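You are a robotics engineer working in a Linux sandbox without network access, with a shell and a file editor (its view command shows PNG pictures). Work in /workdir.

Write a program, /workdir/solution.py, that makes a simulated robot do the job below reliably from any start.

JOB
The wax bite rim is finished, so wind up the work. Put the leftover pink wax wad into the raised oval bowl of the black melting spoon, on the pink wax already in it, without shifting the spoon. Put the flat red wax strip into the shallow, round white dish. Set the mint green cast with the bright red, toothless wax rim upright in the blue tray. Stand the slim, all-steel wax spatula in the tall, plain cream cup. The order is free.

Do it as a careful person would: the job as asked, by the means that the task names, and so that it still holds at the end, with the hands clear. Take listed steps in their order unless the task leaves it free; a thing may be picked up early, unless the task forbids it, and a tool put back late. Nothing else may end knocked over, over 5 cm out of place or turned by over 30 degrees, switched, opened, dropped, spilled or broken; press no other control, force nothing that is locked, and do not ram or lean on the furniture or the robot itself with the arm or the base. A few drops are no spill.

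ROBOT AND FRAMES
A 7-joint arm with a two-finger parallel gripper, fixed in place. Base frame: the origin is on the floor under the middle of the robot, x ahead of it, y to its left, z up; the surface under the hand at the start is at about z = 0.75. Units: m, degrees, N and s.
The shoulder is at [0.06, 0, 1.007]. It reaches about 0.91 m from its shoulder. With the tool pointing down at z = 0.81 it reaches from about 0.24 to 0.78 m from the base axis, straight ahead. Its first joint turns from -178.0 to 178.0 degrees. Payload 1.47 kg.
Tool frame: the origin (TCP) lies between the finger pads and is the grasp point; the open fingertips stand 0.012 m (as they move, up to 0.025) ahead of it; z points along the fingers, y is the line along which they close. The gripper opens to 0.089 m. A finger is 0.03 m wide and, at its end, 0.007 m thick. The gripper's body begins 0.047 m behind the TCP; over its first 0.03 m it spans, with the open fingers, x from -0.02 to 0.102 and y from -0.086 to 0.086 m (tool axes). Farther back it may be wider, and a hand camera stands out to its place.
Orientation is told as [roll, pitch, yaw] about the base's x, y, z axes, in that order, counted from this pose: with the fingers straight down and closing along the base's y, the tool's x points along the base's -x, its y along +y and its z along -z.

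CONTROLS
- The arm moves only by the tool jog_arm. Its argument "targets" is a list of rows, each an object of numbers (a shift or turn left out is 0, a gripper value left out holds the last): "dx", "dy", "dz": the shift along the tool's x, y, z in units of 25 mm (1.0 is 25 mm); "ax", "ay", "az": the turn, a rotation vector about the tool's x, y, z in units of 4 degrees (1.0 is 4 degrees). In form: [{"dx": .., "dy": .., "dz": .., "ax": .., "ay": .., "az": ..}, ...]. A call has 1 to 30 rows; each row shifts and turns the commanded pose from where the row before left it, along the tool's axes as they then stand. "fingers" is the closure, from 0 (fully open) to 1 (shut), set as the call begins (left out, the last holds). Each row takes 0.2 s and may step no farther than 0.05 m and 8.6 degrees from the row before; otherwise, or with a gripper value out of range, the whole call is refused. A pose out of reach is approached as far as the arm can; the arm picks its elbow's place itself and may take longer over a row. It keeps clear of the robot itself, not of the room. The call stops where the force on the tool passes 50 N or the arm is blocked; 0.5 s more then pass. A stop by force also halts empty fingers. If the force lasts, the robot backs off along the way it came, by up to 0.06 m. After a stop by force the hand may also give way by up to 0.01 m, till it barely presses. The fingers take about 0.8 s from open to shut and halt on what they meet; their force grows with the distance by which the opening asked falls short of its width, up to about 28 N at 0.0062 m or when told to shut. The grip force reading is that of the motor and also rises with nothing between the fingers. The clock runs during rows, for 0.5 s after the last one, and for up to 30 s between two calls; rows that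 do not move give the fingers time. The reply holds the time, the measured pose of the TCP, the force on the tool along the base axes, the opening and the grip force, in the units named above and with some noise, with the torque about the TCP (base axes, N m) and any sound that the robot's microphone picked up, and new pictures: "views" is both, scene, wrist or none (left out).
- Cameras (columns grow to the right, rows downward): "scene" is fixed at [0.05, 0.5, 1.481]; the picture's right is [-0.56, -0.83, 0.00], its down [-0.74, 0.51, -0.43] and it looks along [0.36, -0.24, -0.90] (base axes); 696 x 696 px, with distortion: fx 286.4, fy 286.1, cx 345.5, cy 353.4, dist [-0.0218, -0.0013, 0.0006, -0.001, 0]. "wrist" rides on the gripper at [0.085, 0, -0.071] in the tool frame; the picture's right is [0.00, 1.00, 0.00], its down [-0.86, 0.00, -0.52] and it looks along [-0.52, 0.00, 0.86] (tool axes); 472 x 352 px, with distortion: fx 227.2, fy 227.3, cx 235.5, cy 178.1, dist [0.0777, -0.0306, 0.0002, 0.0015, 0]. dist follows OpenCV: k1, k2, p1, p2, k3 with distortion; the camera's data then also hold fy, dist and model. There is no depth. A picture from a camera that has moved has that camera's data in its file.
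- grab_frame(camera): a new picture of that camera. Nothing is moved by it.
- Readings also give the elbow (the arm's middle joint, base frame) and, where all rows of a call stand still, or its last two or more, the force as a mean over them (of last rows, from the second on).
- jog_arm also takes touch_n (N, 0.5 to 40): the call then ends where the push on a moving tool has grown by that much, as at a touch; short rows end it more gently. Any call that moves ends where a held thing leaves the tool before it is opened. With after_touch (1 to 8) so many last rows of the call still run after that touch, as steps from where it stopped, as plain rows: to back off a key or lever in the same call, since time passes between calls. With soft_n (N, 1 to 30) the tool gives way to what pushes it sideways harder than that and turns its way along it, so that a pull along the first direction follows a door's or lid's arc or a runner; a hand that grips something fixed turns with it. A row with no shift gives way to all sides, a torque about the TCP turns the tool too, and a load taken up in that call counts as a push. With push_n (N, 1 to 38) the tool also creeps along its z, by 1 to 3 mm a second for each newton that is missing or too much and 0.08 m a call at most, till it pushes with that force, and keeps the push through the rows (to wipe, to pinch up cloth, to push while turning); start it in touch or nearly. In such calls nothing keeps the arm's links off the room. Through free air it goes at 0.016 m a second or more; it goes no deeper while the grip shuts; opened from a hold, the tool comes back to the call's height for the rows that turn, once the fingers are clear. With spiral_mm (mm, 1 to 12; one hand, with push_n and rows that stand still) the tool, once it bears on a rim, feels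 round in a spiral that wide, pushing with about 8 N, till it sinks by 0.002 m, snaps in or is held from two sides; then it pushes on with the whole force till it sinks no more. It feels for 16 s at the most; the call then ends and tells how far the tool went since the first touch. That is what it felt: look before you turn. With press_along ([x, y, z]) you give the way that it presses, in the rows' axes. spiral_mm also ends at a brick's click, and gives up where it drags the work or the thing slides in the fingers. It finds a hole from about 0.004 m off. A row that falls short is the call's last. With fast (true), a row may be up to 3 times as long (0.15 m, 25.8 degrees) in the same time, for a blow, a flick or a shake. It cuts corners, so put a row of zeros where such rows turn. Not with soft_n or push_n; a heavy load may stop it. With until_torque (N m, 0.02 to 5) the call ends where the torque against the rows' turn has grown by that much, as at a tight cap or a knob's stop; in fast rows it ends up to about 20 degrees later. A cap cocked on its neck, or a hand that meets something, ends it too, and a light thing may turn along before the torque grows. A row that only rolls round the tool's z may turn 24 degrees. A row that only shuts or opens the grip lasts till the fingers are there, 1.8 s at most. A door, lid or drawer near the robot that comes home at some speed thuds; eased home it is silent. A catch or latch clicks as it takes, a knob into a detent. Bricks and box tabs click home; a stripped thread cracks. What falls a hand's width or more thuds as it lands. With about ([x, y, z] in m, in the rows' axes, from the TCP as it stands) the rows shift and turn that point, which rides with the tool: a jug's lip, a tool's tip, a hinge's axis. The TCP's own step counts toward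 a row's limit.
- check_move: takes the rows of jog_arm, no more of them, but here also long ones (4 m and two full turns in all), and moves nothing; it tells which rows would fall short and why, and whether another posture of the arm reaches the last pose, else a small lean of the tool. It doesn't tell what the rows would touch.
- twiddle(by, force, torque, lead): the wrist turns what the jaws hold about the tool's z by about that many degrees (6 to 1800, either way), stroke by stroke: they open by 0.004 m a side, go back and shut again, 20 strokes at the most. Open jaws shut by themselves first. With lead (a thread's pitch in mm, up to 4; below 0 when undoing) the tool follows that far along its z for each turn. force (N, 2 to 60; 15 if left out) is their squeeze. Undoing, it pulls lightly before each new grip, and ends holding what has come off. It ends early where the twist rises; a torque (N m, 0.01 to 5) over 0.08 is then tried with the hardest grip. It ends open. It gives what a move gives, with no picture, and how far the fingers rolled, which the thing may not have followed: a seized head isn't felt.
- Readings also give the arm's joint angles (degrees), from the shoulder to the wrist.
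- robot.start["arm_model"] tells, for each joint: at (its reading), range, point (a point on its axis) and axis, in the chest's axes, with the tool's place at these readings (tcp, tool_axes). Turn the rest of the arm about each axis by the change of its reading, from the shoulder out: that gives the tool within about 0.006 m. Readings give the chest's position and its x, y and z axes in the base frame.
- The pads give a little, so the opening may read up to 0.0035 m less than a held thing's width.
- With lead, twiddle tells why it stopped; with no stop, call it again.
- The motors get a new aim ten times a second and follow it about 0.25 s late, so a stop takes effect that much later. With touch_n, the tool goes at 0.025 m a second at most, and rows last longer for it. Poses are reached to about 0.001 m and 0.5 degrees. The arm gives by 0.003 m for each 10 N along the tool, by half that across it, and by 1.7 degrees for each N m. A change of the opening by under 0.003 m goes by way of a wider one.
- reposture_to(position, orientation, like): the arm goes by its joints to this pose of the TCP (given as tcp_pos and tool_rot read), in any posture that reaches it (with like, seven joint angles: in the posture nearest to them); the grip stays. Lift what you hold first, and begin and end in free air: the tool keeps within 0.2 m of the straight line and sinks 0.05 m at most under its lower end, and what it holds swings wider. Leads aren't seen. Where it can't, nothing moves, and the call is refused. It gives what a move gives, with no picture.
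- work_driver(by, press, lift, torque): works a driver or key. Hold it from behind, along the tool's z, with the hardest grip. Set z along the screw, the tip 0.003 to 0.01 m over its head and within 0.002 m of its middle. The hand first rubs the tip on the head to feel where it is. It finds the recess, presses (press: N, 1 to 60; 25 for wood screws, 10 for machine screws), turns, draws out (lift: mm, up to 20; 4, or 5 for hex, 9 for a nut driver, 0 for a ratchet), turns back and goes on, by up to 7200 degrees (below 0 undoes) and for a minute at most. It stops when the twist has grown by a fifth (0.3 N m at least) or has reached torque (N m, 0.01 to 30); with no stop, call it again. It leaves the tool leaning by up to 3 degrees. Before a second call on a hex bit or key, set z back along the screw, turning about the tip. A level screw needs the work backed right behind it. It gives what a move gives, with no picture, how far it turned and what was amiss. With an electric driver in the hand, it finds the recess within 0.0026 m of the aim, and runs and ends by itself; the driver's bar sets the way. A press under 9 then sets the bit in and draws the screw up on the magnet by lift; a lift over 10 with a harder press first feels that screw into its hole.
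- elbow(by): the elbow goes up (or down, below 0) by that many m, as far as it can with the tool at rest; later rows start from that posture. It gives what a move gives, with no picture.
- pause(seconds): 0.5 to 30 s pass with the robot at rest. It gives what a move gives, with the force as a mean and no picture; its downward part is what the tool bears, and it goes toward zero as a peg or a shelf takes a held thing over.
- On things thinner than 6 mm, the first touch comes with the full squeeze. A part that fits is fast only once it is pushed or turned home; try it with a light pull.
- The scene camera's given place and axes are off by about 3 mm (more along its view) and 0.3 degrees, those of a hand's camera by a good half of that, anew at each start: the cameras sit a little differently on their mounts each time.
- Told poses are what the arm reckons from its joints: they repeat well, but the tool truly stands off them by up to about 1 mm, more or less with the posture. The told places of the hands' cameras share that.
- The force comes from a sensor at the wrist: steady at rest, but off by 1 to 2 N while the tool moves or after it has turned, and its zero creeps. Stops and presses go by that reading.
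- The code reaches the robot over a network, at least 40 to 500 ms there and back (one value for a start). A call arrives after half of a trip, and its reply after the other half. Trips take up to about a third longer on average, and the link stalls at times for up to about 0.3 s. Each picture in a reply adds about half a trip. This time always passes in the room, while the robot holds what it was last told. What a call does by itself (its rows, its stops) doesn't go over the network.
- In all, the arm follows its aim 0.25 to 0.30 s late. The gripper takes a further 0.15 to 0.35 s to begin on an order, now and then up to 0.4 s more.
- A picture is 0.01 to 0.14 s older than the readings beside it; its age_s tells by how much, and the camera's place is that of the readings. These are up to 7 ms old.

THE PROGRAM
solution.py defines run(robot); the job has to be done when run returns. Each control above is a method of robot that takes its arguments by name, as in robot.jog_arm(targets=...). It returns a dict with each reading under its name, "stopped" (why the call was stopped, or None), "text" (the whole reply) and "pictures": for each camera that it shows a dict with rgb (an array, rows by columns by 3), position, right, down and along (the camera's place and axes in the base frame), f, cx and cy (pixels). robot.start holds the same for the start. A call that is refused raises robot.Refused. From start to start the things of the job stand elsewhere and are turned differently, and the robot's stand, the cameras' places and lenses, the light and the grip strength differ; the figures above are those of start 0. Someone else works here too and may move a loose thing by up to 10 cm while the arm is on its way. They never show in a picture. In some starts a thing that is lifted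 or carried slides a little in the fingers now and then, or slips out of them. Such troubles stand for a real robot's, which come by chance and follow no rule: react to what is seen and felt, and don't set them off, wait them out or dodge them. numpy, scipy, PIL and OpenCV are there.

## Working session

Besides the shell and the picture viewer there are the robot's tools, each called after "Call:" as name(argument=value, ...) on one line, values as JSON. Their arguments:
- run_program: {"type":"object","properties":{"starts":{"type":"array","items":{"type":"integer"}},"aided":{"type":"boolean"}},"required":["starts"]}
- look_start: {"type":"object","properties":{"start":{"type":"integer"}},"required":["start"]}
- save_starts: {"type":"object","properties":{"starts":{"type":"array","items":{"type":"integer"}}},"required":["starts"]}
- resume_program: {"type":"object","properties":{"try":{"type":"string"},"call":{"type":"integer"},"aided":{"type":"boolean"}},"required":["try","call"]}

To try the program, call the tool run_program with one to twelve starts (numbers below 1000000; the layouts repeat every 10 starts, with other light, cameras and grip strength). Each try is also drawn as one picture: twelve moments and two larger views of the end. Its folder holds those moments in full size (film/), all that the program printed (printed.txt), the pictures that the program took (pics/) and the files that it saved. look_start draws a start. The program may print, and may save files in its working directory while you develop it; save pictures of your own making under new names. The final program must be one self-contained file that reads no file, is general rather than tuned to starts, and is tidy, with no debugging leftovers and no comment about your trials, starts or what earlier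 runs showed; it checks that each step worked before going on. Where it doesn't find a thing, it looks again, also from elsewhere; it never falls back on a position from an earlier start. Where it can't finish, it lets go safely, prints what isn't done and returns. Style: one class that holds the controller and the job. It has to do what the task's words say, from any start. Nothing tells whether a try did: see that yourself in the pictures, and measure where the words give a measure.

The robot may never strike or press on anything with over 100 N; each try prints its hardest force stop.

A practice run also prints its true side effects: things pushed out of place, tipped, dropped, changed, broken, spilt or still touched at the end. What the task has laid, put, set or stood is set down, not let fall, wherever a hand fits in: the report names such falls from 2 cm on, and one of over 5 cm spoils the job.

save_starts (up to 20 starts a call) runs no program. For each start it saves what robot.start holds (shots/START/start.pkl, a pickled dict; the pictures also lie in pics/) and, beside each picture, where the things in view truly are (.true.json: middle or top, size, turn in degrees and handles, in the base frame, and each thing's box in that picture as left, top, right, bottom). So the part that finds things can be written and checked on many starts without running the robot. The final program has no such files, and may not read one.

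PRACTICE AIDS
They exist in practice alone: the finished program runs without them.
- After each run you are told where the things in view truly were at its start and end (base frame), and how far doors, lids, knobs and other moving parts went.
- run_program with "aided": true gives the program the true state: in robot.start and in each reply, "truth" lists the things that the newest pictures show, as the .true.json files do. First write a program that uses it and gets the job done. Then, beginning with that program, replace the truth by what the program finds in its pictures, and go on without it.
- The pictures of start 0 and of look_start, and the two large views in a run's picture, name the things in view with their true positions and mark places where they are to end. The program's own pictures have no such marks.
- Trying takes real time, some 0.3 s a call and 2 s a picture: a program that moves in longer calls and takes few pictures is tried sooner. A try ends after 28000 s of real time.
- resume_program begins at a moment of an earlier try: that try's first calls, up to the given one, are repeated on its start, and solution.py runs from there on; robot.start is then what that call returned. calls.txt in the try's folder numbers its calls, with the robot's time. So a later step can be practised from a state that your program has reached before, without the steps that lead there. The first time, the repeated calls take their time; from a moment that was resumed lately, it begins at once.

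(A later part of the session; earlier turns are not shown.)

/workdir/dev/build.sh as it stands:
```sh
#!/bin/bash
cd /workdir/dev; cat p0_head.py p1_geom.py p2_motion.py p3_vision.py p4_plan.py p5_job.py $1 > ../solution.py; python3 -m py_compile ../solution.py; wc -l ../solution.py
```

```bash
cd /workdir; cat dev/p4_plan.py
```

```text
    # ------------------------------------------------------------------ planning

    @staticmethod
    def crowding(room):
        """The cost of having so little room."""
        return 100 * max(0.0, 0.02 - room) + 1500 * max(0.0, 0.006 - room)

    def strain(self, pose):
        """The cost of the tool's swivel; near its ends the elbow swings out to help."""
        spin = abs(self.spin(pose))
        return (spin / 200) ** 2 + 1.5 * self.ramp(spin, 135, 185)

    def viewpoint(self, target, distance, spin, slant):
        """A free pose from which the hand camera looks down on the target, near the given spin and slant."""
        balls, boxes = self.all_balls(), self.obstacles()
        # With a load, the camera looks askance, so that the load can wait beside the target.
        sights = self.turn([(-27, -16, 0), (27, -16, 0), (0, -16, 0)] if self.load else [(0, -22, 0)])[..., 2]
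        outward, wanted = self.azimuth(target), self.attitude(0, slant)[:, 2]
        options = []
        for turn, lean in product(np.clip(spin + np.arange(-180, 181, 30), -150, 150), (0, 10, 20, 30, 40)):
            for toward in {outward, outward + turn * (lean > 0)}:
                rotation = self.attitude(outward + turn, lean * self.unit(toward) + slant)
                flat = self.ramp(-rotation[2, 2], 0.85, 0.6)
                for sight, rise in product(sights, (0.0, 0.04, 0.08)):
                    pose = target - rotation @ (CAMERA + (distance + rise) * sight), rotation
                    askew = lean if self.load else np.degrees(np.linalg.norm(rotation @ sight - wanted))
                    cost = abs(turn - spin) / 90 + askew / 20 + 15 * rise + 3 * flat
                    options.append((cost + 50 * (not self.in_reach(pose)), pose))
        best = None
        for cost, pose in sorted(options, key=lambda option: option[0]):
            if best and cost > best[0]:
                break
            cost += self.crowding(self.clearance([pose], balls, boxes) - 0.005)
            if self.load:
                cost += 0.5 * self.harm(pose[0]) + 2 * self.apart(pose[0], self.pose[0])
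            if best is None or cost < best[0]:
                best = cost, pose
        return best[1]

    def grips(self, name):
        """All ways to put the fingers round a thing, whatever stands near it."""
        spec, spot = LOADS[name], self.spots[name]
        foot = self.point(spot, self.ground(name))
        leans = [(0, 0)] + [(side * pitch, 0) for pitch in (10, 15, 22, 30, 40, 50, 60) for side in (1, -1)]
        if spec["tips"]:
            leans += [(5, 0), (-5, 0), *product([0], (5, -5, 10, -10))]
        holds = spec["holds"] + [(side, shift, PINCH_COST + 70 * abs(shift)) for side, shift in spec["pinches"]]
        for (side, shift, cost), skew, (pitch, roll) in product(holds, spec["skews"], leans):
            facing = spot[2] + side + skew
            length, width = np.roll(spec["size"][:2], side // 90)
            rotation = self.attitude(facing, pitch * self.unit(facing) + roll * self.unit(facing + 90))
            firm = cost < PINCH_COST and abs(pitch) <= spec["pitch"]
            tips = spec["tips"] if firm else min(spec["tips"], 0.002)
            # Pitched fingers bite only over a stretch behind and before their lower corner.
            depth, slope = spec["bite"] - tips, np.tan(np.radians(abs(pitch))) + 1e-9
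            behind, before = depth * slope, min(depth / slope, FINGER_WIDTH)
            if abs(shift) > (length + behind + before) / 2 - 0.008:
                continue
            corner = (foot + shift * self.unit(facing - skew)
                      - np.sign(pitch) * (before - behind) / 2 * self.unit(facing)
                      + UP * (tips + (width / 2 + FINGER_THICKNESS) * abs(rotation[2, 1])))
            position = corner + rotation @ (np.sign(pitch) * FINGER_WIDTH / 2, 0, -self.tip(width))
            middle = foot + UP * spec["size"][2] / 2 + shift * (self.unit(facing - skew) - self.unit(facing))
            yield SimpleNamespace(
                cost=max(cost, PINCH_COST * (not firm)) + abs(skew) / 12 + abs(pitch) / 7 + abs(roll) / 2.5,
                name=name, pose=(position, rotation), width=width, skew=skew, firm=firm,
                load_pose=(rotation.T @ (middle - position), rotation.T @ self.turn(UP * (spot[2] + skew))))

    def righting_pitch(self, axes):
        """For a cast held with these axes: the least tilt that pitching the hand can leave, and that pitch."""
        upright = self.heading((-axes[2, 2], axes[0, 2]))
        return min((abs(self.wrap(pitch - upright)), pitch) for pitch in (*PITCHES, np.clip(upright, *PITCHES)))

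    def righting_grips(self):
        """Grips on the base of the tumbled cast, along the axis that it has turned about."""
        (centre, axes), width = self.tumbled, LOADS["cast"]["size"][1]
        for side, pitch, shift, depth in product(range(0, 360, 15), np.linspace(*PITCHES, 6),
                                                 (0, -0.01, 0.01), (0.012, 0.005, -0.002)):
            facing = self.heading(axes[:, 2]) + side
            rotation = self.attitude(facing, pitch * self.unit(facing))
            position = centre - 0.007 * axes[:, 2] + rotation @ (shift, 0, depth - self.tip(width))
            held = rotation.T @ axes
            if abs(held[1, 2]) < 0.2 and self.headroom([(position, rotation)], self.hand_balls(width)) > 0.006:
                yield SimpleNamespace(
                    cost=self.righting_pitch(held)[0] / 5 + 10 * abs(held[1, 2]) + abs(pitch) / 30
                    + 150 * (abs(shift) - depth),
                    name="cast", pose=(position, rotation), width=width, skew=0, firm=False,
                    load_pose=(rotation.T @ (centre - position), held))

    def grasps(self, name, failed):
        """The grips that there is room for, with opening and approach. Those like a failed one cost more."""
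        boxes, options = self.obstacles(without=[name]), []
        boxes = boxes[self.distances(self.point(self.spots[name]), boxes)[0] < 0.3]
        grips = self.righting_grips() if name == "cast" and self.tumbled else self.grips(name)
        for grip, play in product(grips, (0.026, 0.018, 0.011)):
            position, rotation = grip.pose
            over = position - HOVER * rotation[:, 2], rotation
            gap = min(grip.width + play + 0.0005 * abs(grip.skew), FULL_GAP)
            hand = self.hand_balls(gap)
            if not (self.in_reach(grip.pose) and self.in_reach(over)
                    and self.headroom([grip.pose], hand[hand[:, 2] < -0.03]) > 0.004):
                continue
            halfway = (position + over[0]) / 2, rotation
            approach = [halfway, over, self.raised(over, 0.025), self.raised(over, 0.05)]
            shutting = np.vstack([self.hand_balls(opening) for opening in np.linspace(grip.width, gap, 3)]
                                 + [self.load_balls(grip)] * bool(grip.skew))
            room = min(self.clearance(approach, hand, boxes), self.clearance([grip.pose], shutting, boxes))
            if room > LEAST_ROOM:
                hidden = self.sight_room(name, position + rotation @ CAMERA, self.spots[name])[0] < HIDDEN
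                cost = (grip.cost + self.crowding(room) + hidden + 80 * (0.026 - play) + self.strain(over)
                        + sum(self.ramp(self.miss(grip.pose, other.pose), 0.08, 0) for other in failed))
                options.append(SimpleNamespace(**{**vars(grip), "cost": cost, "over": over, "gap": gap}))
        return options

    def set_downs(self):
        """Ways to set the held thing down in its goal: cost, last pose and the pose over it."""
        name, (centre, axes) = self.load, self.grasp.load_pose
        goal = LOADS[name]["goal"]
        spec, spot = GOALS[goal], self.spots[goal]
        outward = self.azimuth(spot)
        # Each way: the thing's heading, its lean, its middle's shift from the goal's middle; a cost.
        if name == "spatula":
            flip = 180 * (centre @ axes[:, 0] > 0)
            ways = [(outward + a + flip, 72 * self.unit(outward + a), 0.015 * self.unit(outward + a), 0)
                    for a in (-105, -90, -75, -60, -45, -20, 0, 20, 45, 60, 75, 90, 105)]
        elif name == "wad":
            ways = [(spot[2] + side + a, np.zeros(3), 0, abs(a) / 10)
                    for side in (0, 180) for a in (0, -12, 12, -24, 24)]
        elif name == "strip":
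            offset = 0.3 * (centre - (0, 0, self.tip(self.gap))) @ axes[:, 0]
            ways = [(outward + a, lean * self.unit(outward),
                     offset * self.unit(outward + a) - back * self.unit(outward), lean / 5 + 50 * back)
                    for a in range(-180, 180, 30) for lean in range(0, 41, 5) for back in (0, 0.008)]
        else:
            ways = [(spot[2] + a, lean * self.unit(outward), shift * self.unit(spot[2]), lean / 2 + 40 * abs(shift))
                    for a in range(0, 360, 15) for lean in (0, 6, 12) for shift in (0, -0.02, 0.02)]
        load, hand = self.load_balls(self.grasp), self.hand_balls(min(self.gap + RELEASE, FULL_GAP))
        boxes, options = self.obstacles(without={goal} & {"bowl", "cup"}), []
        for heading, lean, shift, cost in ways:
            rotation = self.turn(np.cross(lean, UP)) @ self.turn(UP * heading) @ axes.T
            position = self.point(spot) + shift - rotation @ centre
            position[2] += spec["floor"] - self.headroom([(position, rotation)], load)
            last = position, rotation
            over = self.raised(last, spec["rim"] - spec["floor"] + 0.016)
            if name == "spatula":
                over = over[0] + 0.8 * shift + UP * 0.012, rotation
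                cost += 10 * abs(self.stretch(last) - 0.42)
            if self.in_reach(last) and self.in_reach(over):
                room = self.clearance([over, last], np.vstack([hand, load]), boxes)
                cost += self.crowding(room) + self.strain(last) + abs(self.spin(last) - self.spin_now()) / 200
                if room > 0:
                    options.append(SimpleNamespace(cost=cost, pose=last, over=over))
        return options

    def ways_out(self):
        """Ways to draw the held thing, low and level, to where it lies free."""
        start, balls, boxes, options = self.pose, self.all_balls(), self.obstacles(), []
        least = min(self.clearance([start], balls, boxes), LEAST_ROOM) - 0.001
        load, hand = self.load_balls(self.grasp), self.hand_balls(min(self.gap + RELEASE, FULL_GAP))
        # The hand widens upward, so a tall thing needs a wider berth than a flat one.
        standing = boxes[boxes[:, 2] < TABLE + 0.2]
        berths = 0.4 * np.minimum(standing[:, 2] + standing[:, 6] - TABLE, 0.1)
        for lift, side, distance in product((0.004, 0.02, 0.045), range(0, 360, 20), (0.03, 0.055, 0.08, 0.11)):
            lifted, last = self.raised(start, lift), (start[0] + distance * self.unit(side), start[1])
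            over = self.raised(last, lift)
            places = last[0] + load[:, :3] @ last[1].T
            if not (self.in_reach(self.raised(last, HOVER)) and self.on_bench(places, 0.015).all()):
                continue
            rooms = [self.clearance([(p, start[1])], balls, boxes) for p in np.linspace(lifted[0], over[0], 8)]
            rooms += [self.clearance([self.raised(last, rise)], hand, boxes) for rise in (0, 0.025, 0.05, 0.075)]
            free = (self.distances(places, standing)[0] - berths - load[:, 3:]).min()
            if min(rooms) > least:
                cost = np.mean([*map(self.crowding, rooms)]) + 150 * max(0.0, 0.05 - free) + 10 * (distance + lift)
                options.append(SimpleNamespace(cost=cost, pose=last, over=over, lifted=lifted))
        return options

    def ways_upright(self):
        """Ways to set the held cast on the bare bench, as near to upright as the hand can bring it."""
        (centre, axes), boxes, options = self.grasp.load_pose, self.obstacles(), []
        hand, pitch = self.hand_balls(FULL_GAP), self.righting_pitch(axes)[1]
        for side, distance, spin in product(range(0, 360, 30), (0.04, 0.1, 0.16, 0.22), range(-150, 181, 30)):
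            place = self.point(self.spots["cast"]) + distance * self.unit(side)
            outward = self.azimuth(place)
            rotation = self.attitude(outward + spin, pitch * self.unit(outward + spin))
            sunk = place - rotation @ centre, rotation
            last = self.raised(sunk, -self.headroom([sunk], self.all_balls()))
            over = self.raised(last, 0.04)
            free = self.distances(place, boxes)[0].min()
            if free > 0.05 and self.on_bench(place, 0.07) and self.in_reach(self.raised(last, HOVER)):
                room = self.clearance([last, over], hand, boxes)
                cost = (self.crowding(room) + self.strain(last) + abs(self.spin(last) - self.spin_now()) / 200
                        + 50 * max(0.0, 0.1 - free) + 5 * distance - rotation[:, 2] @ self.unit(outward))
                if room > LEAST_ROOM:
                    options.append(SimpleNamespace(cost=cost, pose=last, over=over))
        return options

    def nudges(self):
        """Ways for shut fingers to push the tumbled cast off the rim it leans on, or off its edge."""
        (centre, axes), boxes, options = self.tumbled, self.obstacles(without=["cast"]), []
        if axes[2, 2] > 0.55:
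            toward, behind, height = self.heading(axes[:, 2]), 0.06, 0.035
        elif -0.4 < axes[2, 2] < 0.15:
            toward, behind, height = self.heading(-axes[:, 2]), 0.04, 0.046
        else:
            return []
        landing = self.point(centre) + (0.075 - behind) * self.unit(toward)
        if self.distances(landing, boxes)[0].min() < 0.025 or not self.on_bench(landing, 0.03):
            return []
        stroke, hand = 0.048 * self.unit(toward), self.hand_balls(0)
        for side, lean in product(range(0, 360, 90), (0, 10, 20, 30)):
            rotation = self.attitude(toward + side, lean * self.unit(self.azimuth(centre)))
            sunk = self.point(centre) - behind * self.unit(toward) - 0.02 * rotation[:, 2], rotation
            first = self.raised(sunk, height - self.headroom([sunk], hand))
            over, last = self.raised(first, 0.04), (first[0] + stroke, rotation)
            room = self.clearance([over, first, last], hand, boxes)
            if room > LEAST_ROOM and self.in_reach(first) and self.in_reach(last):
                cost = self.crowding(room) + self.strain(first) + lean / 7 + (side % 180 == 0)
                options.append(SimpleNamespace(cost=cost, pose=first, over=over, stroke=stroke))
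        return options

    def first_in_reach(self, options):
        """The cheapest of the options that the arm can get to."""
        options = sorted(options, key=lambda option: option.cost)
        for _ in range(12):
            if not options or self.can_travel(options[0].over, options[0].pose):
                return options[0] if options else None
            options = [option for option in options if self.miss(option.pose, options[0].pose) > 0.008]
        return None
```

```bash
cd /workdir; cat dev/p5_job.py; cat dev/wd.py; cat dev/tail7.py
```

```text
    # ------------------------------------------------------------------ looking

    def overlook(self, stations):
        """Views from high over the bench, one for each (azimuth, radius)."""
        views = []
        for station in stations:
            self.travel(self.lookout(*station))
            views.append(self.snap())
        return self.balance("wrist", views)

    def survey(self):
        """Finds the desk and the things of the job. Returns whether the desk was found."""
        if self.sight("desk", self.balance("scene", [self.snap("scene")]), LIKELY):
            places = [self.on_desk(right, -0.06) for right in np.linspace(0.24, -0.48, 5)]
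            views = self.overlook([(self.azimuth(p), min(self.apart(p, self.shoulder), 0.55)) for p in places])
            if not self.sight("desk", views):
                del self.spots["desk"]
        if "desk" not in self.spots:
            ahead = self.azimuth(np.array(self.robot.start["tcp_pos"]))
            views = self.overlook([(ahead + turn, 0.45) for turn in range(-60, 61, 24)])
            if not self.sight("desk", views):
                return False
        for name in THINGS:
            self.sight(name, views, LIKELY if name in LOADS else FOUND)
        for name in THINGS:
            if name not in self.spots:
                self.locate(name)
        self.calibrate()
        return True

    def calibrate(self):
        """Learns how the hand camera sits on its mount, from how things seem to shift as it turns about."""
        views, rotations, shifts = [], [], []
        for spin in (-90, 90):
            views.append(self.look(self.on_desk(0.0, -0.06), 0.3, spin))
            rotations.append(self.pose[1])
        for name in self.spots.keys() - {"desk"}:
            (score, spot), (other_score, other) = (self.fit(name, [view], self.spots[name]) for view in views)
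            if min(score, other_score) > SURE and self.apart(spot, other) < 0.015:
                shifts.append((spot - other)[:2])
        if shifts and rotations[0][:, 1] @ rotations[1][:, 1] < 0:
            self.mount_error = np.linalg.pinv((rotations[1] - rotations[0])[:2]) @ np.median(shifts, axis=0)

    def look(self, target, distance, spin=0, slant=(0, 0, 0)):
        """A view down on a point. Things plainly seen in it are noted if they are near or have moved."""
        if not self.load:
            self.right_posture()
        self.travel(self.viewpoint(target, distance, spin, slant))
        view = self.snap()
        for name in THINGS:
            if name in self.spots and name != self.load and name not in self.released:
                score, spot = self.search(name, [view])
                if score > SURE and (self.apart(spot, target) < 0.15 or self.apart(spot, self.spots[name]) > 0.012):
                    self.spots[name] = spot
        return view

    def look_at(self, name, distance, spin=0, slant=(0, 0, 0)):
        height = GOALS[name]["rim"] if name in GOALS else 0.0
        return self.look(self.point(self.spots[name], height), distance, spin, slant)

    def confirm(self, name):
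        """Looks from one open side after another, till a view shows the thing where it was seen last."""
        slants, looks = [(9, 90), (9, 270), *product([35], (90, 270, 0, 180, 45, 225, 135, 315))], 0
        for angle, side in 2 * slants:
            last = self.spots[name]
            slant = angle * self.unit(last[2] + side)
            eye = self.point(last) - 0.25 * self.attitude(0, slant)[:, 2]
            if self.sight_room(name, eye, last + np.outer((-0.02, 0, 0.02), self.unit(last[2]))).min() < 0:
                continue
            view = self.look_at(name, 0.25, slant=slant)
            if self.sight(name, [view]) and self.apart(last, self.spots[name]) < 0.012:
                return True
            looks += 1
            if looks == 6:
                break
        return False

    def locate(self, name):
        """Finds a thing from close by: where it was, or else all over the bench."""
        if name in self.spots and self.confirm(name):
            return True
        self.spots.pop(name, None)
        rights, leads = np.linspace(0.2, -0.55, 5), []
        for right, back in [*product(rights, [0.07]), *product(rights[::-1], [-0.17])]:
            leads.append(self.search(name, [self.look(self.on_desk(right, back), 0.3)]))
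            if leads[-1][0] > SURE:
                break
        for score, spot in sorted(leads, key=lambda lead: -lead[0])[:3]:
            if score > LIKELY:
                self.spots[name] = spot
                if self.confirm(name):
                    return True
        self.spots.pop(name, None)
        return False

    def still_there(self, name):
        """Whether a thing that the hand has come close to is at its spot, as far as can be seen."""
        spot = self.spots[name]
        if name == "cup":
            # The fingers hide the cup from the hand camera, and the arm may hide it from the other.
            score, seen = self.search(name, [self.snap("scene")])
            return score < FOUND or self.apart(seen, spot) < 0.025
        view = self.snap()
        eye = self.eye(view)
        too_flat = eye[2] - TABLE < 0.55 * self.apart(eye, spot)
        if too_flat or self.sight_room(name, eye, spot)[0] < HIDDEN:
            return True
        score, seen = self.fit(name, [view], spot, share=0.2)
        least, spec = (FAINT, LOADS[name]) if name in LOADS else (LIKELY, GOALS[name])
        return score > least and self.apart(seen, spot) < 0.006 + 0.15 * spec["size"][0]

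    def has_tumbled(self):
        """Looks at the fallen cast from four sides. Notes how it lies; returns whether it is off its base."""
        self.shift(UP * 0.05)
        outward = self.azimuth(self.spots["cast"])
        score, centre, axes = self.cast_pose([self.look_at("cast", 0.25, spin, -35 * self.unit(outward + spin))
                                              for spin in (-135, -45, 45, 135)])
        if score > FOUND:
            self.spots["cast"] = np.append(centre[:2], self.heading(axes[:, 0]))
        self.tumbled = (centre, axes) if score > FOUND and axes[2, 2] < np.cos(np.radians(20)) else None
        return bool(self.tumbled)

    def wad_edge(self):
        """How far along the fingers the held wad's far edge stands, by the last picture."""
        view, (position, rotation) = self.make_view("wrist"), self.pose
        depths = np.arange(0.05, 0.0, -0.0005)
        marks = np.array([[(0.02, y, z) for y in np.linspace(-0.006, 0.006, 5)] for z in depths])
        wax = self.ramp(self.wax(self.sample(view, position + marks @ rotation.T)), 0.1, 0.25)
        return 0.0005 * np.maximum.accumulate(wax).mean(1).sum()

    def shows_placed(self, name, view):
        if name == "wad":
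            return self.bowl_is_heaped(view)
        if name == "spatula":
            return self.cup_is_used(view)
        if name == "cast" and self.tumbled:
            return False
        return self.sight(name, [view]) and self.lies_in(name, LOADS[name]["goal"])

    def check(self, name):
        """Looks straight down into a thing's goal. Notes and returns whether the thing is in it."""
        goal = LOADS[name]["goal"]
        self.placed.discard(name)
        for spin in (self.spin_now(), 0, -90):
            last = self.spots[goal]
            view = self.look_at(goal, 0.24, spin)
            over_goal = self.sight(goal, [view]) and self.apart(last, self.spots[goal]) < 0.02
            if over_goal and self.shows_placed(name, view):
                self.placed.add(name)
                return True
        return False

    # ------------------------------------------------------------------ handling

    def holding(self):
        """Whether the fingers have halted at about the width that was to be grasped."""
        return abs(self.gap - self.grasp.width) < 0.002 + 0.2 * self.grasp.width

    def reach_round(self, name):
        """Lowers the open fingers round a thing. Returns whether they got there."""
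        pose = self.grasp.pose
        if not self.slide((pose[0] - 0.008 * pose[1][:, 2], pose[1]), 0.1, touch_n=4):
            return False
        if LOADS[name]["tips"]:
            self.slide(pose)
        else:
            # A thin thing is pinched at the very surface; the fingertips advance as they shut.
            self.feel(pose[0] + 0.007 * pose[1][:, 2] - self.pose[0], 2)
            self.shift((self.tip(self.gap) - self.tip(self.grasp.width)) * pose[1][:, 2])
        return self.miss(pose) < 0.006

    def pick(self, name, grasp, by_touch=False):
        """Shuts the fingers on a thing. Returns whether they hold it; if not, they have backed off."""
        self.grasp = grasp
        self.set_gap(grasp.gap)
        arrived = self.travel(grasp.over, grasp.gap) and self.slide(grasp.over)
        if not (arrived and (by_touch or self.still_there(name))):
            return False
        if self.reach_round(name) and (by_touch or self.still_there(name)):
            # Fingers that shut in one go may climb over a thin thing.
            self.set_gap(grasp.width - 0.001)
            self.set_gap(0)
            if self.holding():
                self.load = name
                if name == "wad":
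                    self.snap()
                    grasp.edge = self.wad_edge()
                return bool(self.load)
        self.back_off()
        return False

    def back_off(self):
        """Opens the fingers and takes them away as they came."""
        self.set_gap(self.grasp.gap)
        self.slide(self.grasp.over, 0.3)

    def touch_down(self, last, slack):
        """Lowers the load till it bears. Returns whether that was within the slack over its last pose."""
        if not self.slide(self.raised(last, 0.008), 0.1, touch_n=2.5) and self.load:
            self.shift(UP * 0.003)
        touched = self.load and self.feel(last[0] - self.pose[0] - UP * 0.02, 2)
        return touched and self.shift(UP * 0.001) and self.pose[0][2] - last[0][2] < slack

    def force_at(self, pose):
        """The upward force on the tool at rest at a pose."""
        self.slide(pose, 0.1)
        self.jog([{}] * 3)
        return self.state["mean force"][2]

    def ease_down(self, last):
        """Lowers the load in small steps, and ends at the least push, which the spoon would give way to."""
        before = self.force_at(self.raised(last, 0.008))
        for height in (0.006, 0.004, 0.002, 0.0):
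            push = self.force_at(self.raised(last, height))
            if push > before + 0.5 and push > self.force_at(self.raised(last, height + 0.002)) + 0.5:
                break
            before = push
        return self.miss(last) < 0.01

    def put(self):
        """Takes the load to its goal and lets go of it there. Returns whether it got that far."""
        name = self.load
        goal, drop = LOADS[name]["goal"], 0.004
        if not self.shift(UP * 0.02):
            return False
        for attempt in range(3):
            way = self.first_in_reach(self.set_downs())
            if way and (attempt or name == "wad"):
                view = self.look_at(goal, 0.14 + 0.06 * attempt, self.spin(way.pose))
                if not self.holding():
                    return False
                if name == "wad":
                    drop = 0.004 + np.clip(self.wad_edge() - self.grasp.edge - 0.001, 0, 0.012)
                if not self.sight(goal, [view]):
                    continue
                way = self.first_in_reach(self.set_downs())
            if not (way and self.travel(way.over) and self.slide(way.over) and self.holding()):
                return False
            if not self.still_there(goal) and attempt < 2:
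                down = False
            elif name == "wad":
                down = self.ease_down(self.raised(way.pose, drop))
            else:
                down = self.touch_down(way.pose, min(0.7 * (GOALS[goal]["rim"] - GOALS[goal]["floor"]), 0.03))
                down = down and (goal != "cup" or self.still_there(goal) or attempt == 2)
            if not self.holding():
                return False
            if down:
                self.fallen.discard(name)
                self.release()
                return True
            if not self.slide(way.over, 0.2):
                return False
        return False

    def release(self):
        """Opens the fingers a little and draws them away from the load."""
        self.lose_load()
        self.set_gap(self.gap + RELEASE)
        axis = self.pose[1][:, 2]
        if self.pose[0][2] > TABLE + GOALS["cup"]["rim"] and axis[2] > -0.8:
            self.shift(-0.06 * axis, 0.3)
        self.shift(UP * 0.05, 0.3)

    def can_carry(self):
        """Whether the load is held firmly and nothing hangs over it."""
        poses = [self.raised(self.pose, rise) for rise in (0.04, 0.05, 0.06, 0.07)]
        return self.grasp.firm and self.clearance(poses, self.all_balls(), self.obstacles()) > LEAST_ROOM

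    def draw_out(self):
        """Lays the load down nearby, with room for a proper grasp. Returns whether it got there."""
        start, way = self.pose, min(self.ways_out(), key=lambda option: option.cost, default=None)
        if way and self.slide(way.lifted, 0.2):
            if self.slide(way.over, 0.1, touch_n=4) and self.touch_down(way.pose, 0.01) and self.load:
                self.release()
                return True
            self.slide(way.lifted, 0.1)
        if self.load:
            self.slide(start, 0.1, touch_n=3)
        if self.load:
            self.lose_load()
        self.back_off()
        return False

    def lay_back(self):
        """After a step that went wrong: lays the load back, or straight down if it is barely held."""
        if self.load:
            self.set_gap(0)
        if self.load and self.miss(self.grasp.pose) > 0.006:
            if self.holding() and self.travel(self.raised(self.grasp.pose, 0.03)):
                self.touch_down(self.grasp.pose, 0.03)
            elif self.load:
                self.note_slip()
                self.feel(UP * (TABLE - self.pose[0][2]), 3, 0.004)
        if self.load:
            self.release()

    def nudge_cast(self):
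        """Pushes the tumbled cast over with shut fingers. Returns whether there was a way to do so."""
        way = self.first_in_reach(self.nudges())
        if not (way and self.travel(way.over, 0)):
            return False
        self.set_gap(0)
        self.feel(way.pose[0] - self.pose[0], 2.5)
        lowered = self.miss(way.pose) < 0.02
        if lowered:
            self.feel(way.stroke, 12, 0.003)
        self.shift(UP * 0.04, 0.2)
        return lowered

    def turn_cast(self, tried):
        """Takes up the tumbled cast and sets it down nearer to upright. Returns whether there was a grasp."""
        grasp = self.first_in_reach(self.grasps("cast", tried))
        if not grasp:
            return False
        tried.append(grasp)
        if self.pick("cast", grasp, by_touch=True):
            way = self.shift(UP * 0.02) and self.first_in_reach(self.ways_upright())
            if way and self.travel(way.over) and self.touch_down(way.pose, 0.05) and self.load:
                self.release()
            self.lay_back()
        return True

    def right_cast(self):
        """Gets the cast back on its base after a fall. Returns whether it stands on it."""
        tried = []
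        for _ in range(ATTEMPTS):
            if not self.has_tumbled():
                return True
            if not (self.nudge_cast() or self.turn_cast(tried)):
                break
        return False

    # ------------------------------------------------------------------ the job

    def move(self, name):
        """Brings one thing to its place, and begins again if it is moved away or slips."""
        goal, failed = LOADS[name]["goal"], []
        for _ in range(ATTEMPTS):
            if name == "cast" and name in self.fallen and name in self.spots and not self.right_cast():
                return
            if not self.locate(goal) or name in self.fallen & OFF_BENCH and self.check(name):
                return
            wanted = self.locate(name) and (name in self.fallen or not self.lies_in(name, goal))
            grasp = wanted and self.first_in_reach(self.grasps(name, failed))
            if not grasp:
                self.check(name)
                return
            if not self.pick(name, grasp, by_touch=len(failed) >= 2):
                failed.append(grasp)
            elif self.can_carry():
                if self.put() and self.check(name):
                    return
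            elif not self.draw_out():
                failed.append(grasp)
            if self.load:
                failed.append(grasp)
                self.lay_back()

    def work(self):
        for _ in range(ROUNDS):
            for name in LOADS:
                if name not in self.placed:
                    self.move(name)
            if all([name in self.placed and self.check(name) for name in LOADS]):
                return

    def run(self):
        try:
            if self.survey():
                self.work()
        except self.robot.Refused as refusal:
            print("A call was refused:", refusal)
            self.lay_back()
        self.travel(self.lookout(self.azimuth(self.pose[0]), 0.45))
        for name, spec in LOADS.items():
            if name not in self.placed:
                print(f"Not done: the {name} was not seen in the {spec['goal']}.")


def run(robot):
    WaxBench(robot).run()
from ev import *
np.set_printoptions(suppress=True,precision=3,linewidth=200)
def load(run):
    R=[]
    for k,side,a,s,spots,me,tints in pickle.load(open(f'/workdir/runs/{run}/wad.pkl','rb')):
        w=WB(Rb); w.state=s; w.spots=spots; w.mount_error=me; w.tints=tints
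        t=[t for t in s['truth'] if t['name']=='pink wax wad']
        R.append(dict(k=k,side=side,a=a,w=w,s=s,t=t and t[0],view=w.make_view('wrist',w.blind_parts())))
    return R
def tile(r,n=44,z=3):
    p=r['s']['pictures']['wrist']; c=r['t']['centre'] if r['t'] else r['w'].point(r['w'].spots['wad'],.01)
    u,v=proj(p,np.array(c)); im=cv2.getRectSubPix(p['rgb'],(2*n,2*n),(float(u),float(v)))
    im=cv2.resize(im,None,fx=z/2,fy=z/2,interpolation=cv2.INTER_CUBIC)[...,::-1].copy()
    cv2.putText(im,'%d %d/%d t%s'%(r['k'],r['side'],r['a'],r['t'] and r['t']['tilt']),(2,11),0,.4,(0,255,255),1); return im


import pickle
def run(robot):
    w = WaxBench(robot); w.survey(); OUT = []
    rng = np.random.default_rng(int(robot.start['pictures']['scene']['f'] * 1000))
    def tr(): return [t for t in w.state['truth'] if t['name'] == 'pink wax wad']
    def views(k, sides, angles, dist):
        for side, a in product(sides, angles):
            spin = w.wrap(w.spots['wad'][2] + side - w.azimuth(w.spots['wad']))
            w.look_at('wad', dist, spin, -a * w.unit(w.spots['wad'][2] + side))
            OUT.append((k, side, a, w.state, dict(w.spots), w.mount_error, dict(w.tints)))
    try:
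        w.locate('wad'); home = w.point(w.spots['wad']); w.released.add('wad')
        cands = [w.on_desk(a, b) for a in np.linspace(-.5, .2, 30) for b in np.linspace(-.16, -.08, 4)]
        home = max(cands, key=lambda p: w.distances(p, w.obstacles(without=['wad']))[0].min())
        for k in range(14):
            if not w.locate('wad'): break
            print(k, [(t['centre'], t['tilt'], t['yaw']) for t in tr()])
            if k == 1: views(k, range(0, 360, 30), (30, 60), 0.14)
            elif k: views(k, (0, 90, 180, 270), (45,), 0.14)
            g = w.first_in_reach(w.grasps('wad', []))
            if not (g and w.pick('wad', g, True)): continue
            print('   gap', w.gap)
            w.shift(UP * 0.02)
            d = w.pose[1][:, 1] * rng.choice((-1, 1)); h = rng.uniform(0.045, 0.11)
            if k == 0:
                w.travel((home + UP * 0.05, w.pose[1])); w.touch_down((home + UP * (g.pose[0][2] - TABLE), w.pose[1]), 0.02); w.release(); continue
            roll = rng.uniform(-60, 60)
            r = w.turn(roll * w.pose[1][:, 0]) @ w.pose[1]
            h = max(h, 0.02 + 0.05 - w.headroom([(home + UP * 0.05, r)], w.all_balls()))
            if not w.can_travel((home + UP * h, r), (home + UP * h, r)) or w.clearance([(home + UP * h, r)], w.all_balls(), w.obstacles()) < 0.01:
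                roll = -roll * 0.7; r = w.turn(roll * w.pose[1][:, 0]) @ w.pose[1]
            w.travel((home + UP * h, r)); print('   drop roll %.0f h %.3f' % (roll, h))
            if w.load: w.release()
    finally:
        pickle.dump(OUT, open('wad.pkl', 'wb'))
```

```bash
cd /workdir/runs/027_start6154; ls; cat printed.txt | head -20; ls pics | wc -l; awk '{print}' calls.txt | cut -c1-110 | sed -n '1,12p'; ls pics | grep png | tr '\n' ' ' | cut -c1-1500
```

```text
calls.txt
film
film.png
pics
printed.txt
solution.py
124
1 1.0 s jog_arm
2 8.7 s jog_arm
3 9.8 s jog_arm
4 11.8 s jog_arm
5 13.0 s jog_arm
6 15.3 s jog_arm
7 16.4 s jog_arm
8 18.5 s jog_arm
9 19.6 s jog_arm
10 21.6 s jog_arm
11 22.8 s jog_arm
12 34.7 s jog_arm
000_scene.png 000_wrist.png 001_scene.png 004_wrist.png 006_wrist.png 009_wrist.png 011_wrist.png 014_wrist.png 017_wrist.png 020_wrist.png 022_wrist.png 025_wrist.png 033_wrist.png 037_wrist.png 050_wrist.png 060_wrist.png 063_wrist.png 066_wrist.png 074_wrist.png 083_wrist.png 085_wrist.png 093_wrist.png 103_wrist.png 105_wrist.png 120_wrist.png 122_wrist.png 136_wrist.png 138_wrist.png 152_wrist.png 154_wrist.png 168_wrist.png 170_wrist.png 177_wrist.png 180_wrist.png 186_wrist.png 190_wrist.png 194_wrist.png 211_wrist.png 213_wrist.png 215_wrist.png 222_wrist.png 226_wrist.png 237_scene.png 241_scene.png 248_wrist.png 250_wrist.png 252_wrist.png 255_wrist.png 257_wrist.png 259_wrist.png 266_wrist.png 270_wrist.png 285_wrist.png 287_wrist.png 294_wrist.png 298_wrist.png 307_wrist.png 317_wrist.png 319_wrist.png 321_wrist.png 323_wrist.png 325_wrist.png 
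```

```bash
cd /workdir/runs/027_start6154; cat > /tmp/m.py <<'E'
import cv2,glob,numpy as np
fs=sorted(glob.glob('pics/*_wrist.png'))
fs=[f for f in fs if int(f[5:8])>=20]
T=[]
for f in fs:
    im=cv2.resize(cv2.imread(f),(236,176)); cv2.putText(im,f[5:8],(2,14),0,.5,(0,255,255),2); T.append(im)
while len(T)%8: T.append(T[0]*0)
cv2.imwrite('/tmp/m6154.png',np.vstack([np.hstack(T[i:i+8]) for i in range(0,len(T),8)]))
E
python3 /tmp/m.py
```

```text
(no output)
```

View /tmp/m6154.png

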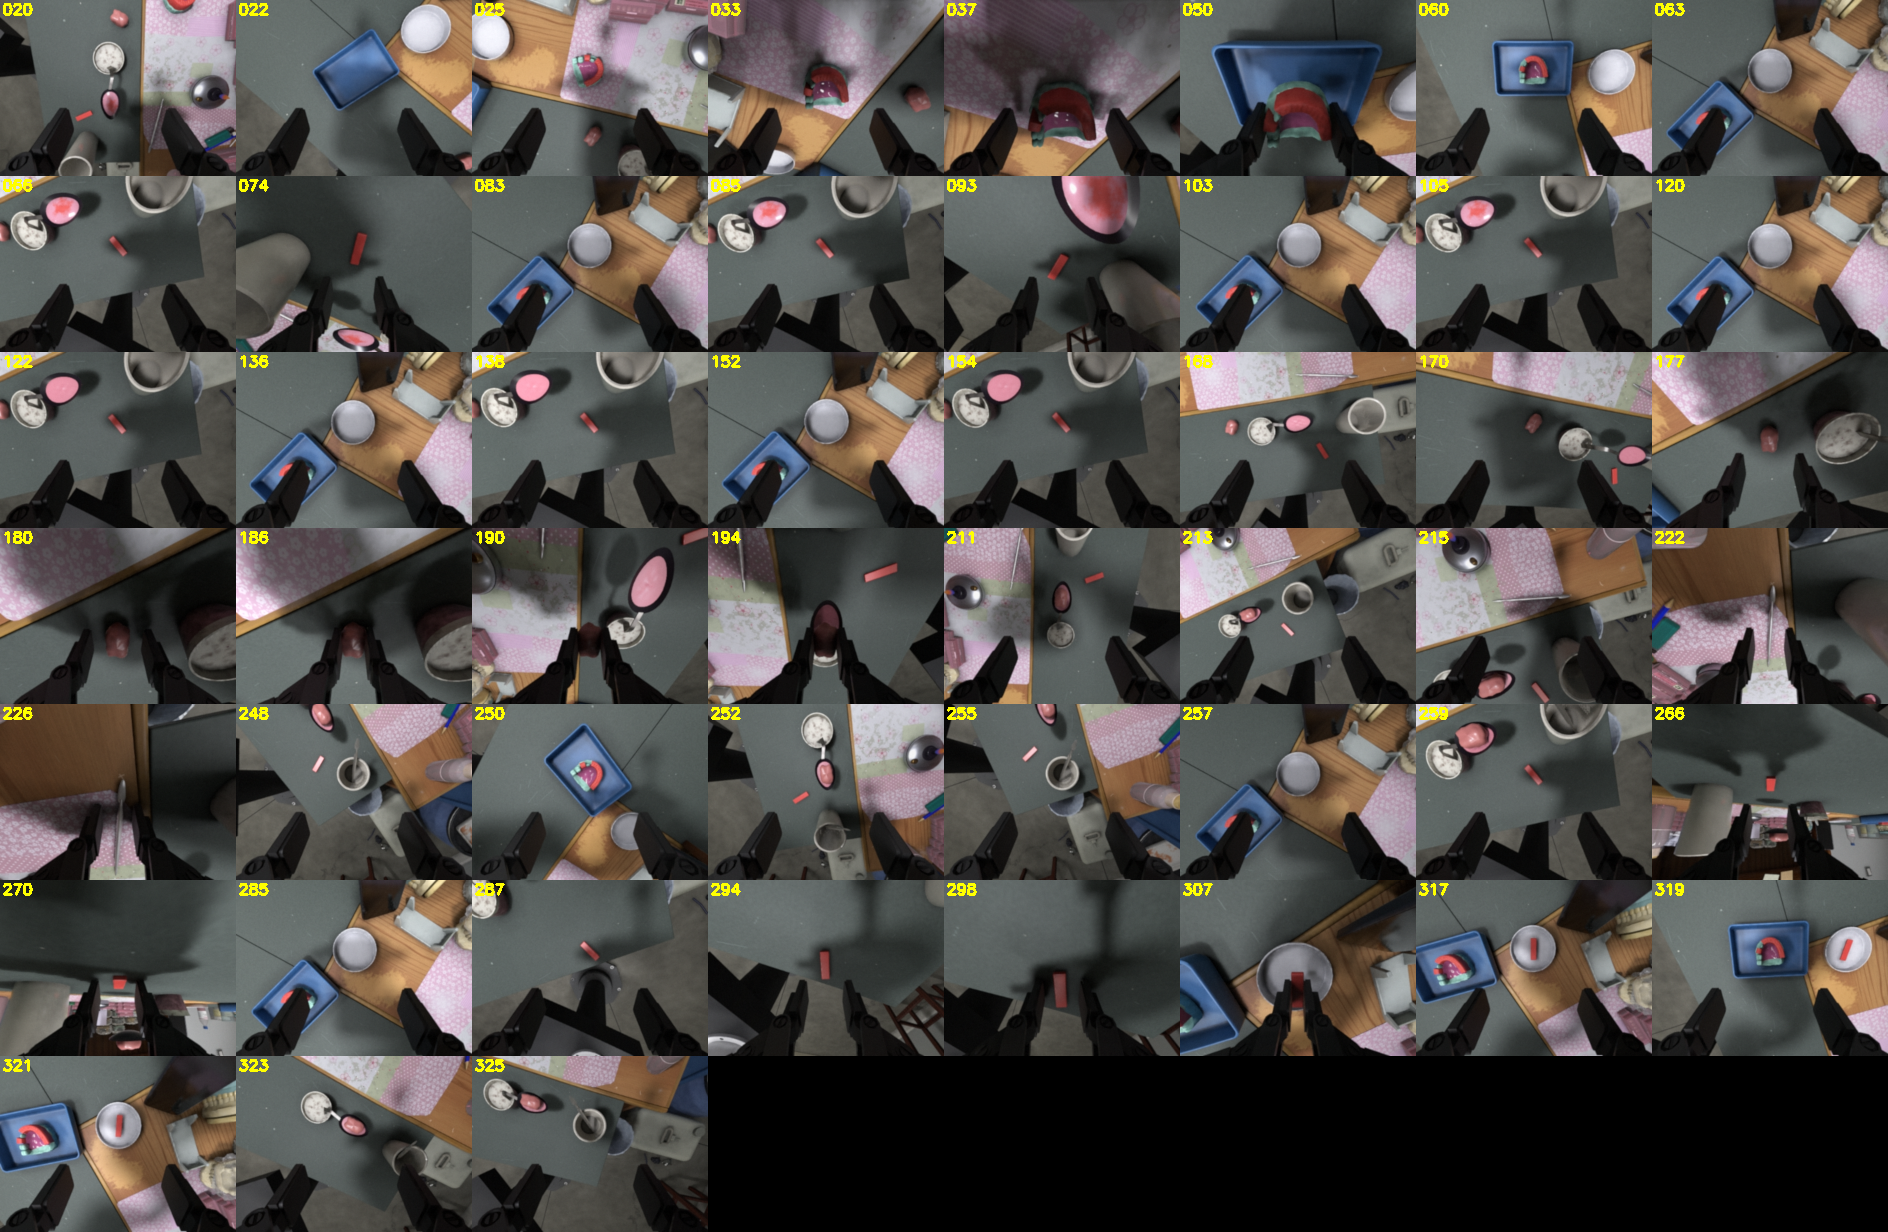

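```bash
cd /workdir/dev; cat tail.py; cat lq.sh; ./build.sh tail.py
```

```text
import pickle, builtins, time as _time, traceback
SHOTS, ME, WAS, DEPTH, STACK = [], [], {}, [0], []
LOG = open('log.txt', 'w')
def log(*a): builtins.print('  ' * len(STACK), *a, file=LOG, flush=True)
NAMES = {'pink wax wad': ('wad', 90), 'red wax strip': ('strip', 0), 'melting spoon bowl': ('bowl', 0), 'instrument cup': ('cup', 0),
         'steel wax spatula': ('spatula', 0), 'mint cast with wax rim': ('cast', -90), 'white plastic dish': ('dish', 0), 'finished tray': ('tray', 0)}
class Spy:
    def __init__(s, r): s.r = r
    def __getattr__(s, k): return getattr(s.r, k)
    def jog_arm(s, **k):
        o = s.r.jog_arm(**k)
        if o['stopped'] and 'as much as was asked' not in o['stopped']: log('!!', o['time'], o['stopped'][:70], o['tcp_pos'], o['finger_gap'])
        if 'short' in o['text']: log('!! short', o['time'], [l for l in o['text'].split('\n') if 'short' in l], o['joint angles'])
        if k.get('views'): SHOTS.append(('/'.join(STACK), o, dict(ME[0].spots), ME[0].load, ME[0].grasp and ME[0].grasp.load_pose, set(ME[0].placed)))
        for t in o.get('truth', []):
            if t['name'] in NAMES:
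                c = np.array(t.get('centre', t.get('top')))
                if t['name'] in WAS and np.linalg.norm(c - WAS[t['name']]) > 0.003 and NAMES[t['name']][0] != ME[0].load:
                    log('>> moved', o['time'], t['name'], WAS[t['name']], c, 'tcp', o['tcp_pos'])
                WAS[t['name']] = c
        return o
def _fmt(x):
    if isinstance(x, (tuple, list)): return '(' + ' '.join(_fmt(y) for y in x[:2]) + ')'
    if isinstance(x, np.ndarray): return str(np.round(x, 4).tolist()) if x.size <= 3 else '.'
    return '%.3f' % x if isinstance(x, (float, np.floating)) else str(x)
def _wrap(name, enter=False):
    f = getattr(WaxBench, name)
    def g(self, *a, **k):
        tag = name + ' ' + ' '.join(x for x in a if isinstance(x, str))
        if enter: log(tag, '... t', self.state['time'])
        STACK.append(tag.strip())
        try: r = f(self, *a, **k)
        finally: STACK.pop()
        if name in ('search', 'fit'):
            if STACK and STACK[-1].split()[0] in ('sight', 'still_there'): log(tag, _fmt(r), '#%d' % (len(SHOTS) - 1))
        elif name == 'sight': pass
        elif name == 'first_in_reach':
            if r is None: log('!! NO WAY', len(a[0]))
            else:
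                log('way', sum(o.cost < r.cost for o in a[0]), 'of', len(a[0]), 'cost %.1f spin %.0f lean %.0f' % (r.cost, self.spin(r.pose), np.linalg.norm(self.facing_and_lean(r.pose[1])[1])),
                    *(('gap %.3f w %.3f' % (r.gap, r.width), 'firm' if r.firm else 'PINCH', 'x %.3f' % r.load_pose[0][0]) if hasattr(r, 'gap') else (_fmt(r.pose[0]),)))
        elif name in ('touch_down', 'ease_down'): log(tag, r, np.round(1000 * (self.pose[0] - a[0][0]), 1), self.gap)
        elif name == 'travel':
            if not r: log('!! travel failed', self.miss(a[0]), self.state['joint angles'])
        else: log(tag, '->', _fmt(r), 'z', self.state['tcp_pos'][2], 'gap', self.gap)
        return r
    setattr(WaxBench, name, g)
for _n in 'search fit sight first_in_reach touch_down ease_down travel still_there wad_edge feel reach_round can_carry bowl_is_heaped cup_is_used'.split(): _wrap(_n)
for _n in 'survey locate pick put lay_back draw_out check has_tumbled nudge_cast turn_cast'.split(): _wrap(_n, True)
_cp = WaxBench.cast_pose
def _cast_pose(w, views):
    r = _cp(w, views)
    log('!! cast_pose %.2f' % r[0], np.round(r[1], 3), 'tilt %.0f' % np.degrees(np.arccos(r[2][2, 2])), 'truth', [(t['centre'], t['tilt']) for t in w.state.get('truth', []) if NAMES.get(t['name'], [0])[0] == 'cast'], '#%d' % (len(SHOTS) - 1))
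    return r
WaxBench.cast_pose = _cast_pose
def run(robot):
    try:
        ME.append(WaxBench(Spy(robot))); ME[0].run()
        log('END', np.round(1000 * ME[0].mount_error, 1), sorted(ME[0].placed), ME[0].state['time'], 'cpu', _time.process_time())
    finally:
        pickle.dump(SHOTS, open('shots.pkl', 'wb'))
#!/bin/bash
# only what is unusual
for d in /workdir/runs/$1*; do echo "== $(basename $d) $(cat $d/printed.txt | head -c 300)"; python - $d/log.txt <<'P'
import sys,re,numpy as np
for l in open(sys.argv[1]):
    l=l.strip()
    if l.startswith('>>'):
        v=[np.array(x.replace(',',' ').split(),float) for x in re.findall(r'\[([^\]]*)\]',l)]
        if ('wax' in l) and np.linalg.norm(v[0]-v[1])<0.009: continue
        print(l[:l.index('tcp')])
    elif re.search(r'!!|False|END|PINCH|draw_out  ->|push  ->|lay_back',l) and not l.startswith(('search','!! travel failed 0.0x')): print(l[:120].replace('the commanded pose is',''))
P
done
1581 ../solution.py
```

Call:
run_program(starts=[6154], aided=true)

```text
start 6154: the program ran to its end; ended at 342 s after 164 calls; force stops 0; side effects: none; picture: runs/031_start6154/film.png
truly, at the start (base frame, m): pink wax wad middle [0.346, 0.427, 0.76], turned -71.0 degrees; melting spoon bowl top [0.458, 0.282, 0.815], turned -45.0 degrees; red wax strip middle [0.44, 0.188, 0.752], turned -112.0 degrees; white plastic dish middle [0.275, 0.714, 0.758], turned 142.0 degrees; mint cast with wax rim middle [0.411, 0.547, 0.766], turned 73.0 degrees; finished tray top [0.124, 0.639, 0.754], turned 29.0 degrees; steel wax spatula middle [0.605, 0.301, 0.754], turned -57.0 degrees; instrument cup middle [0.498, 0.136, 0.798], turned 4.0 degrees; cream note middle [0.575, 0.536, 1.012], turned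 -45.0 degrees; wax melting spoon middle [0.422, 0.313, 0.787], turned -45.0 degrees; white note middle [0.727, 0.392, 1.012], turned -45.0 degrees; beige note middle [0.523, 0.598, 1.012], turned -45.0 degrees; cream study cast middle [0.705, 0.549, 1.074], turned -31.0 degrees; yellow note middle [0.441, 0.679, 1.027], turned -45.0 degrees; blue study cast middle [0.641, 0.613, 1.071], turned -43.0 degrees; torch head middle [0.761, 0.23, 0.828], turned -45.0 degrees
truly, at the end (base frame, m): pink wax wad middle [0.459, 0.283, 0.828], turned -131.0 degrees; melting spoon bowl top [0.458, 0.282, 0.815], turned -45.0 degrees; red wax strip middle [0.277, 0.705, 0.756], turned -76.0 degrees; white plastic dish middle [0.275, 0.713, 0.758], turned 142.0 degrees; mint cast with wax rim middle [0.126, 0.638, 0.769], turned -151.0 degrees; finished tray top [0.124, 0.639, 0.754], turned 29.0 degrees; steel wax spatula middle [0.505, 0.123, 0.826], turned -55.0 degrees; instrument cup middle [0.498, 0.136, 0.798], turned 4.0 degrees; wax melting spoon middle [0.422, 0.313, 0.787], turned -45.0 degrees; white note middle [0.727, 0.392, 1.012], turned -45.0 degrees; torch head middle [0.761, 0.23, 0.828], turned -45.0 degrees; cream note middle [0.575, 0.536, 1.012], turned -45.0 degrees; alcohol torch bottle middle [0.76, 0.231, 0.807], turned -45.0 degrees
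truly, parts that move: tooth case lid turns from 0 (shut) to 150 (open) degrees: -0 at the start, -0 to -0 on the way, -0 at the end; tooth case lid turns from 0 (shut) to 150 (open) degrees: -0 at the start, -0 to -0 on the way, -0 at the end; tooth case lid turns from 0 (shut) to 150 (open) degrees: -0 at the start, -0 to -0 on the way, -0 at the end; tooth case lid turns from 0 (shut) to 150 (open) degrees: -0 at the start, -0 to -0 on the way, -0 at the end; tooth case lid turns from 0 (shut) to 150 (open) degrees: -0 at the start, -0 to -0 on the way, -0 at the end
```

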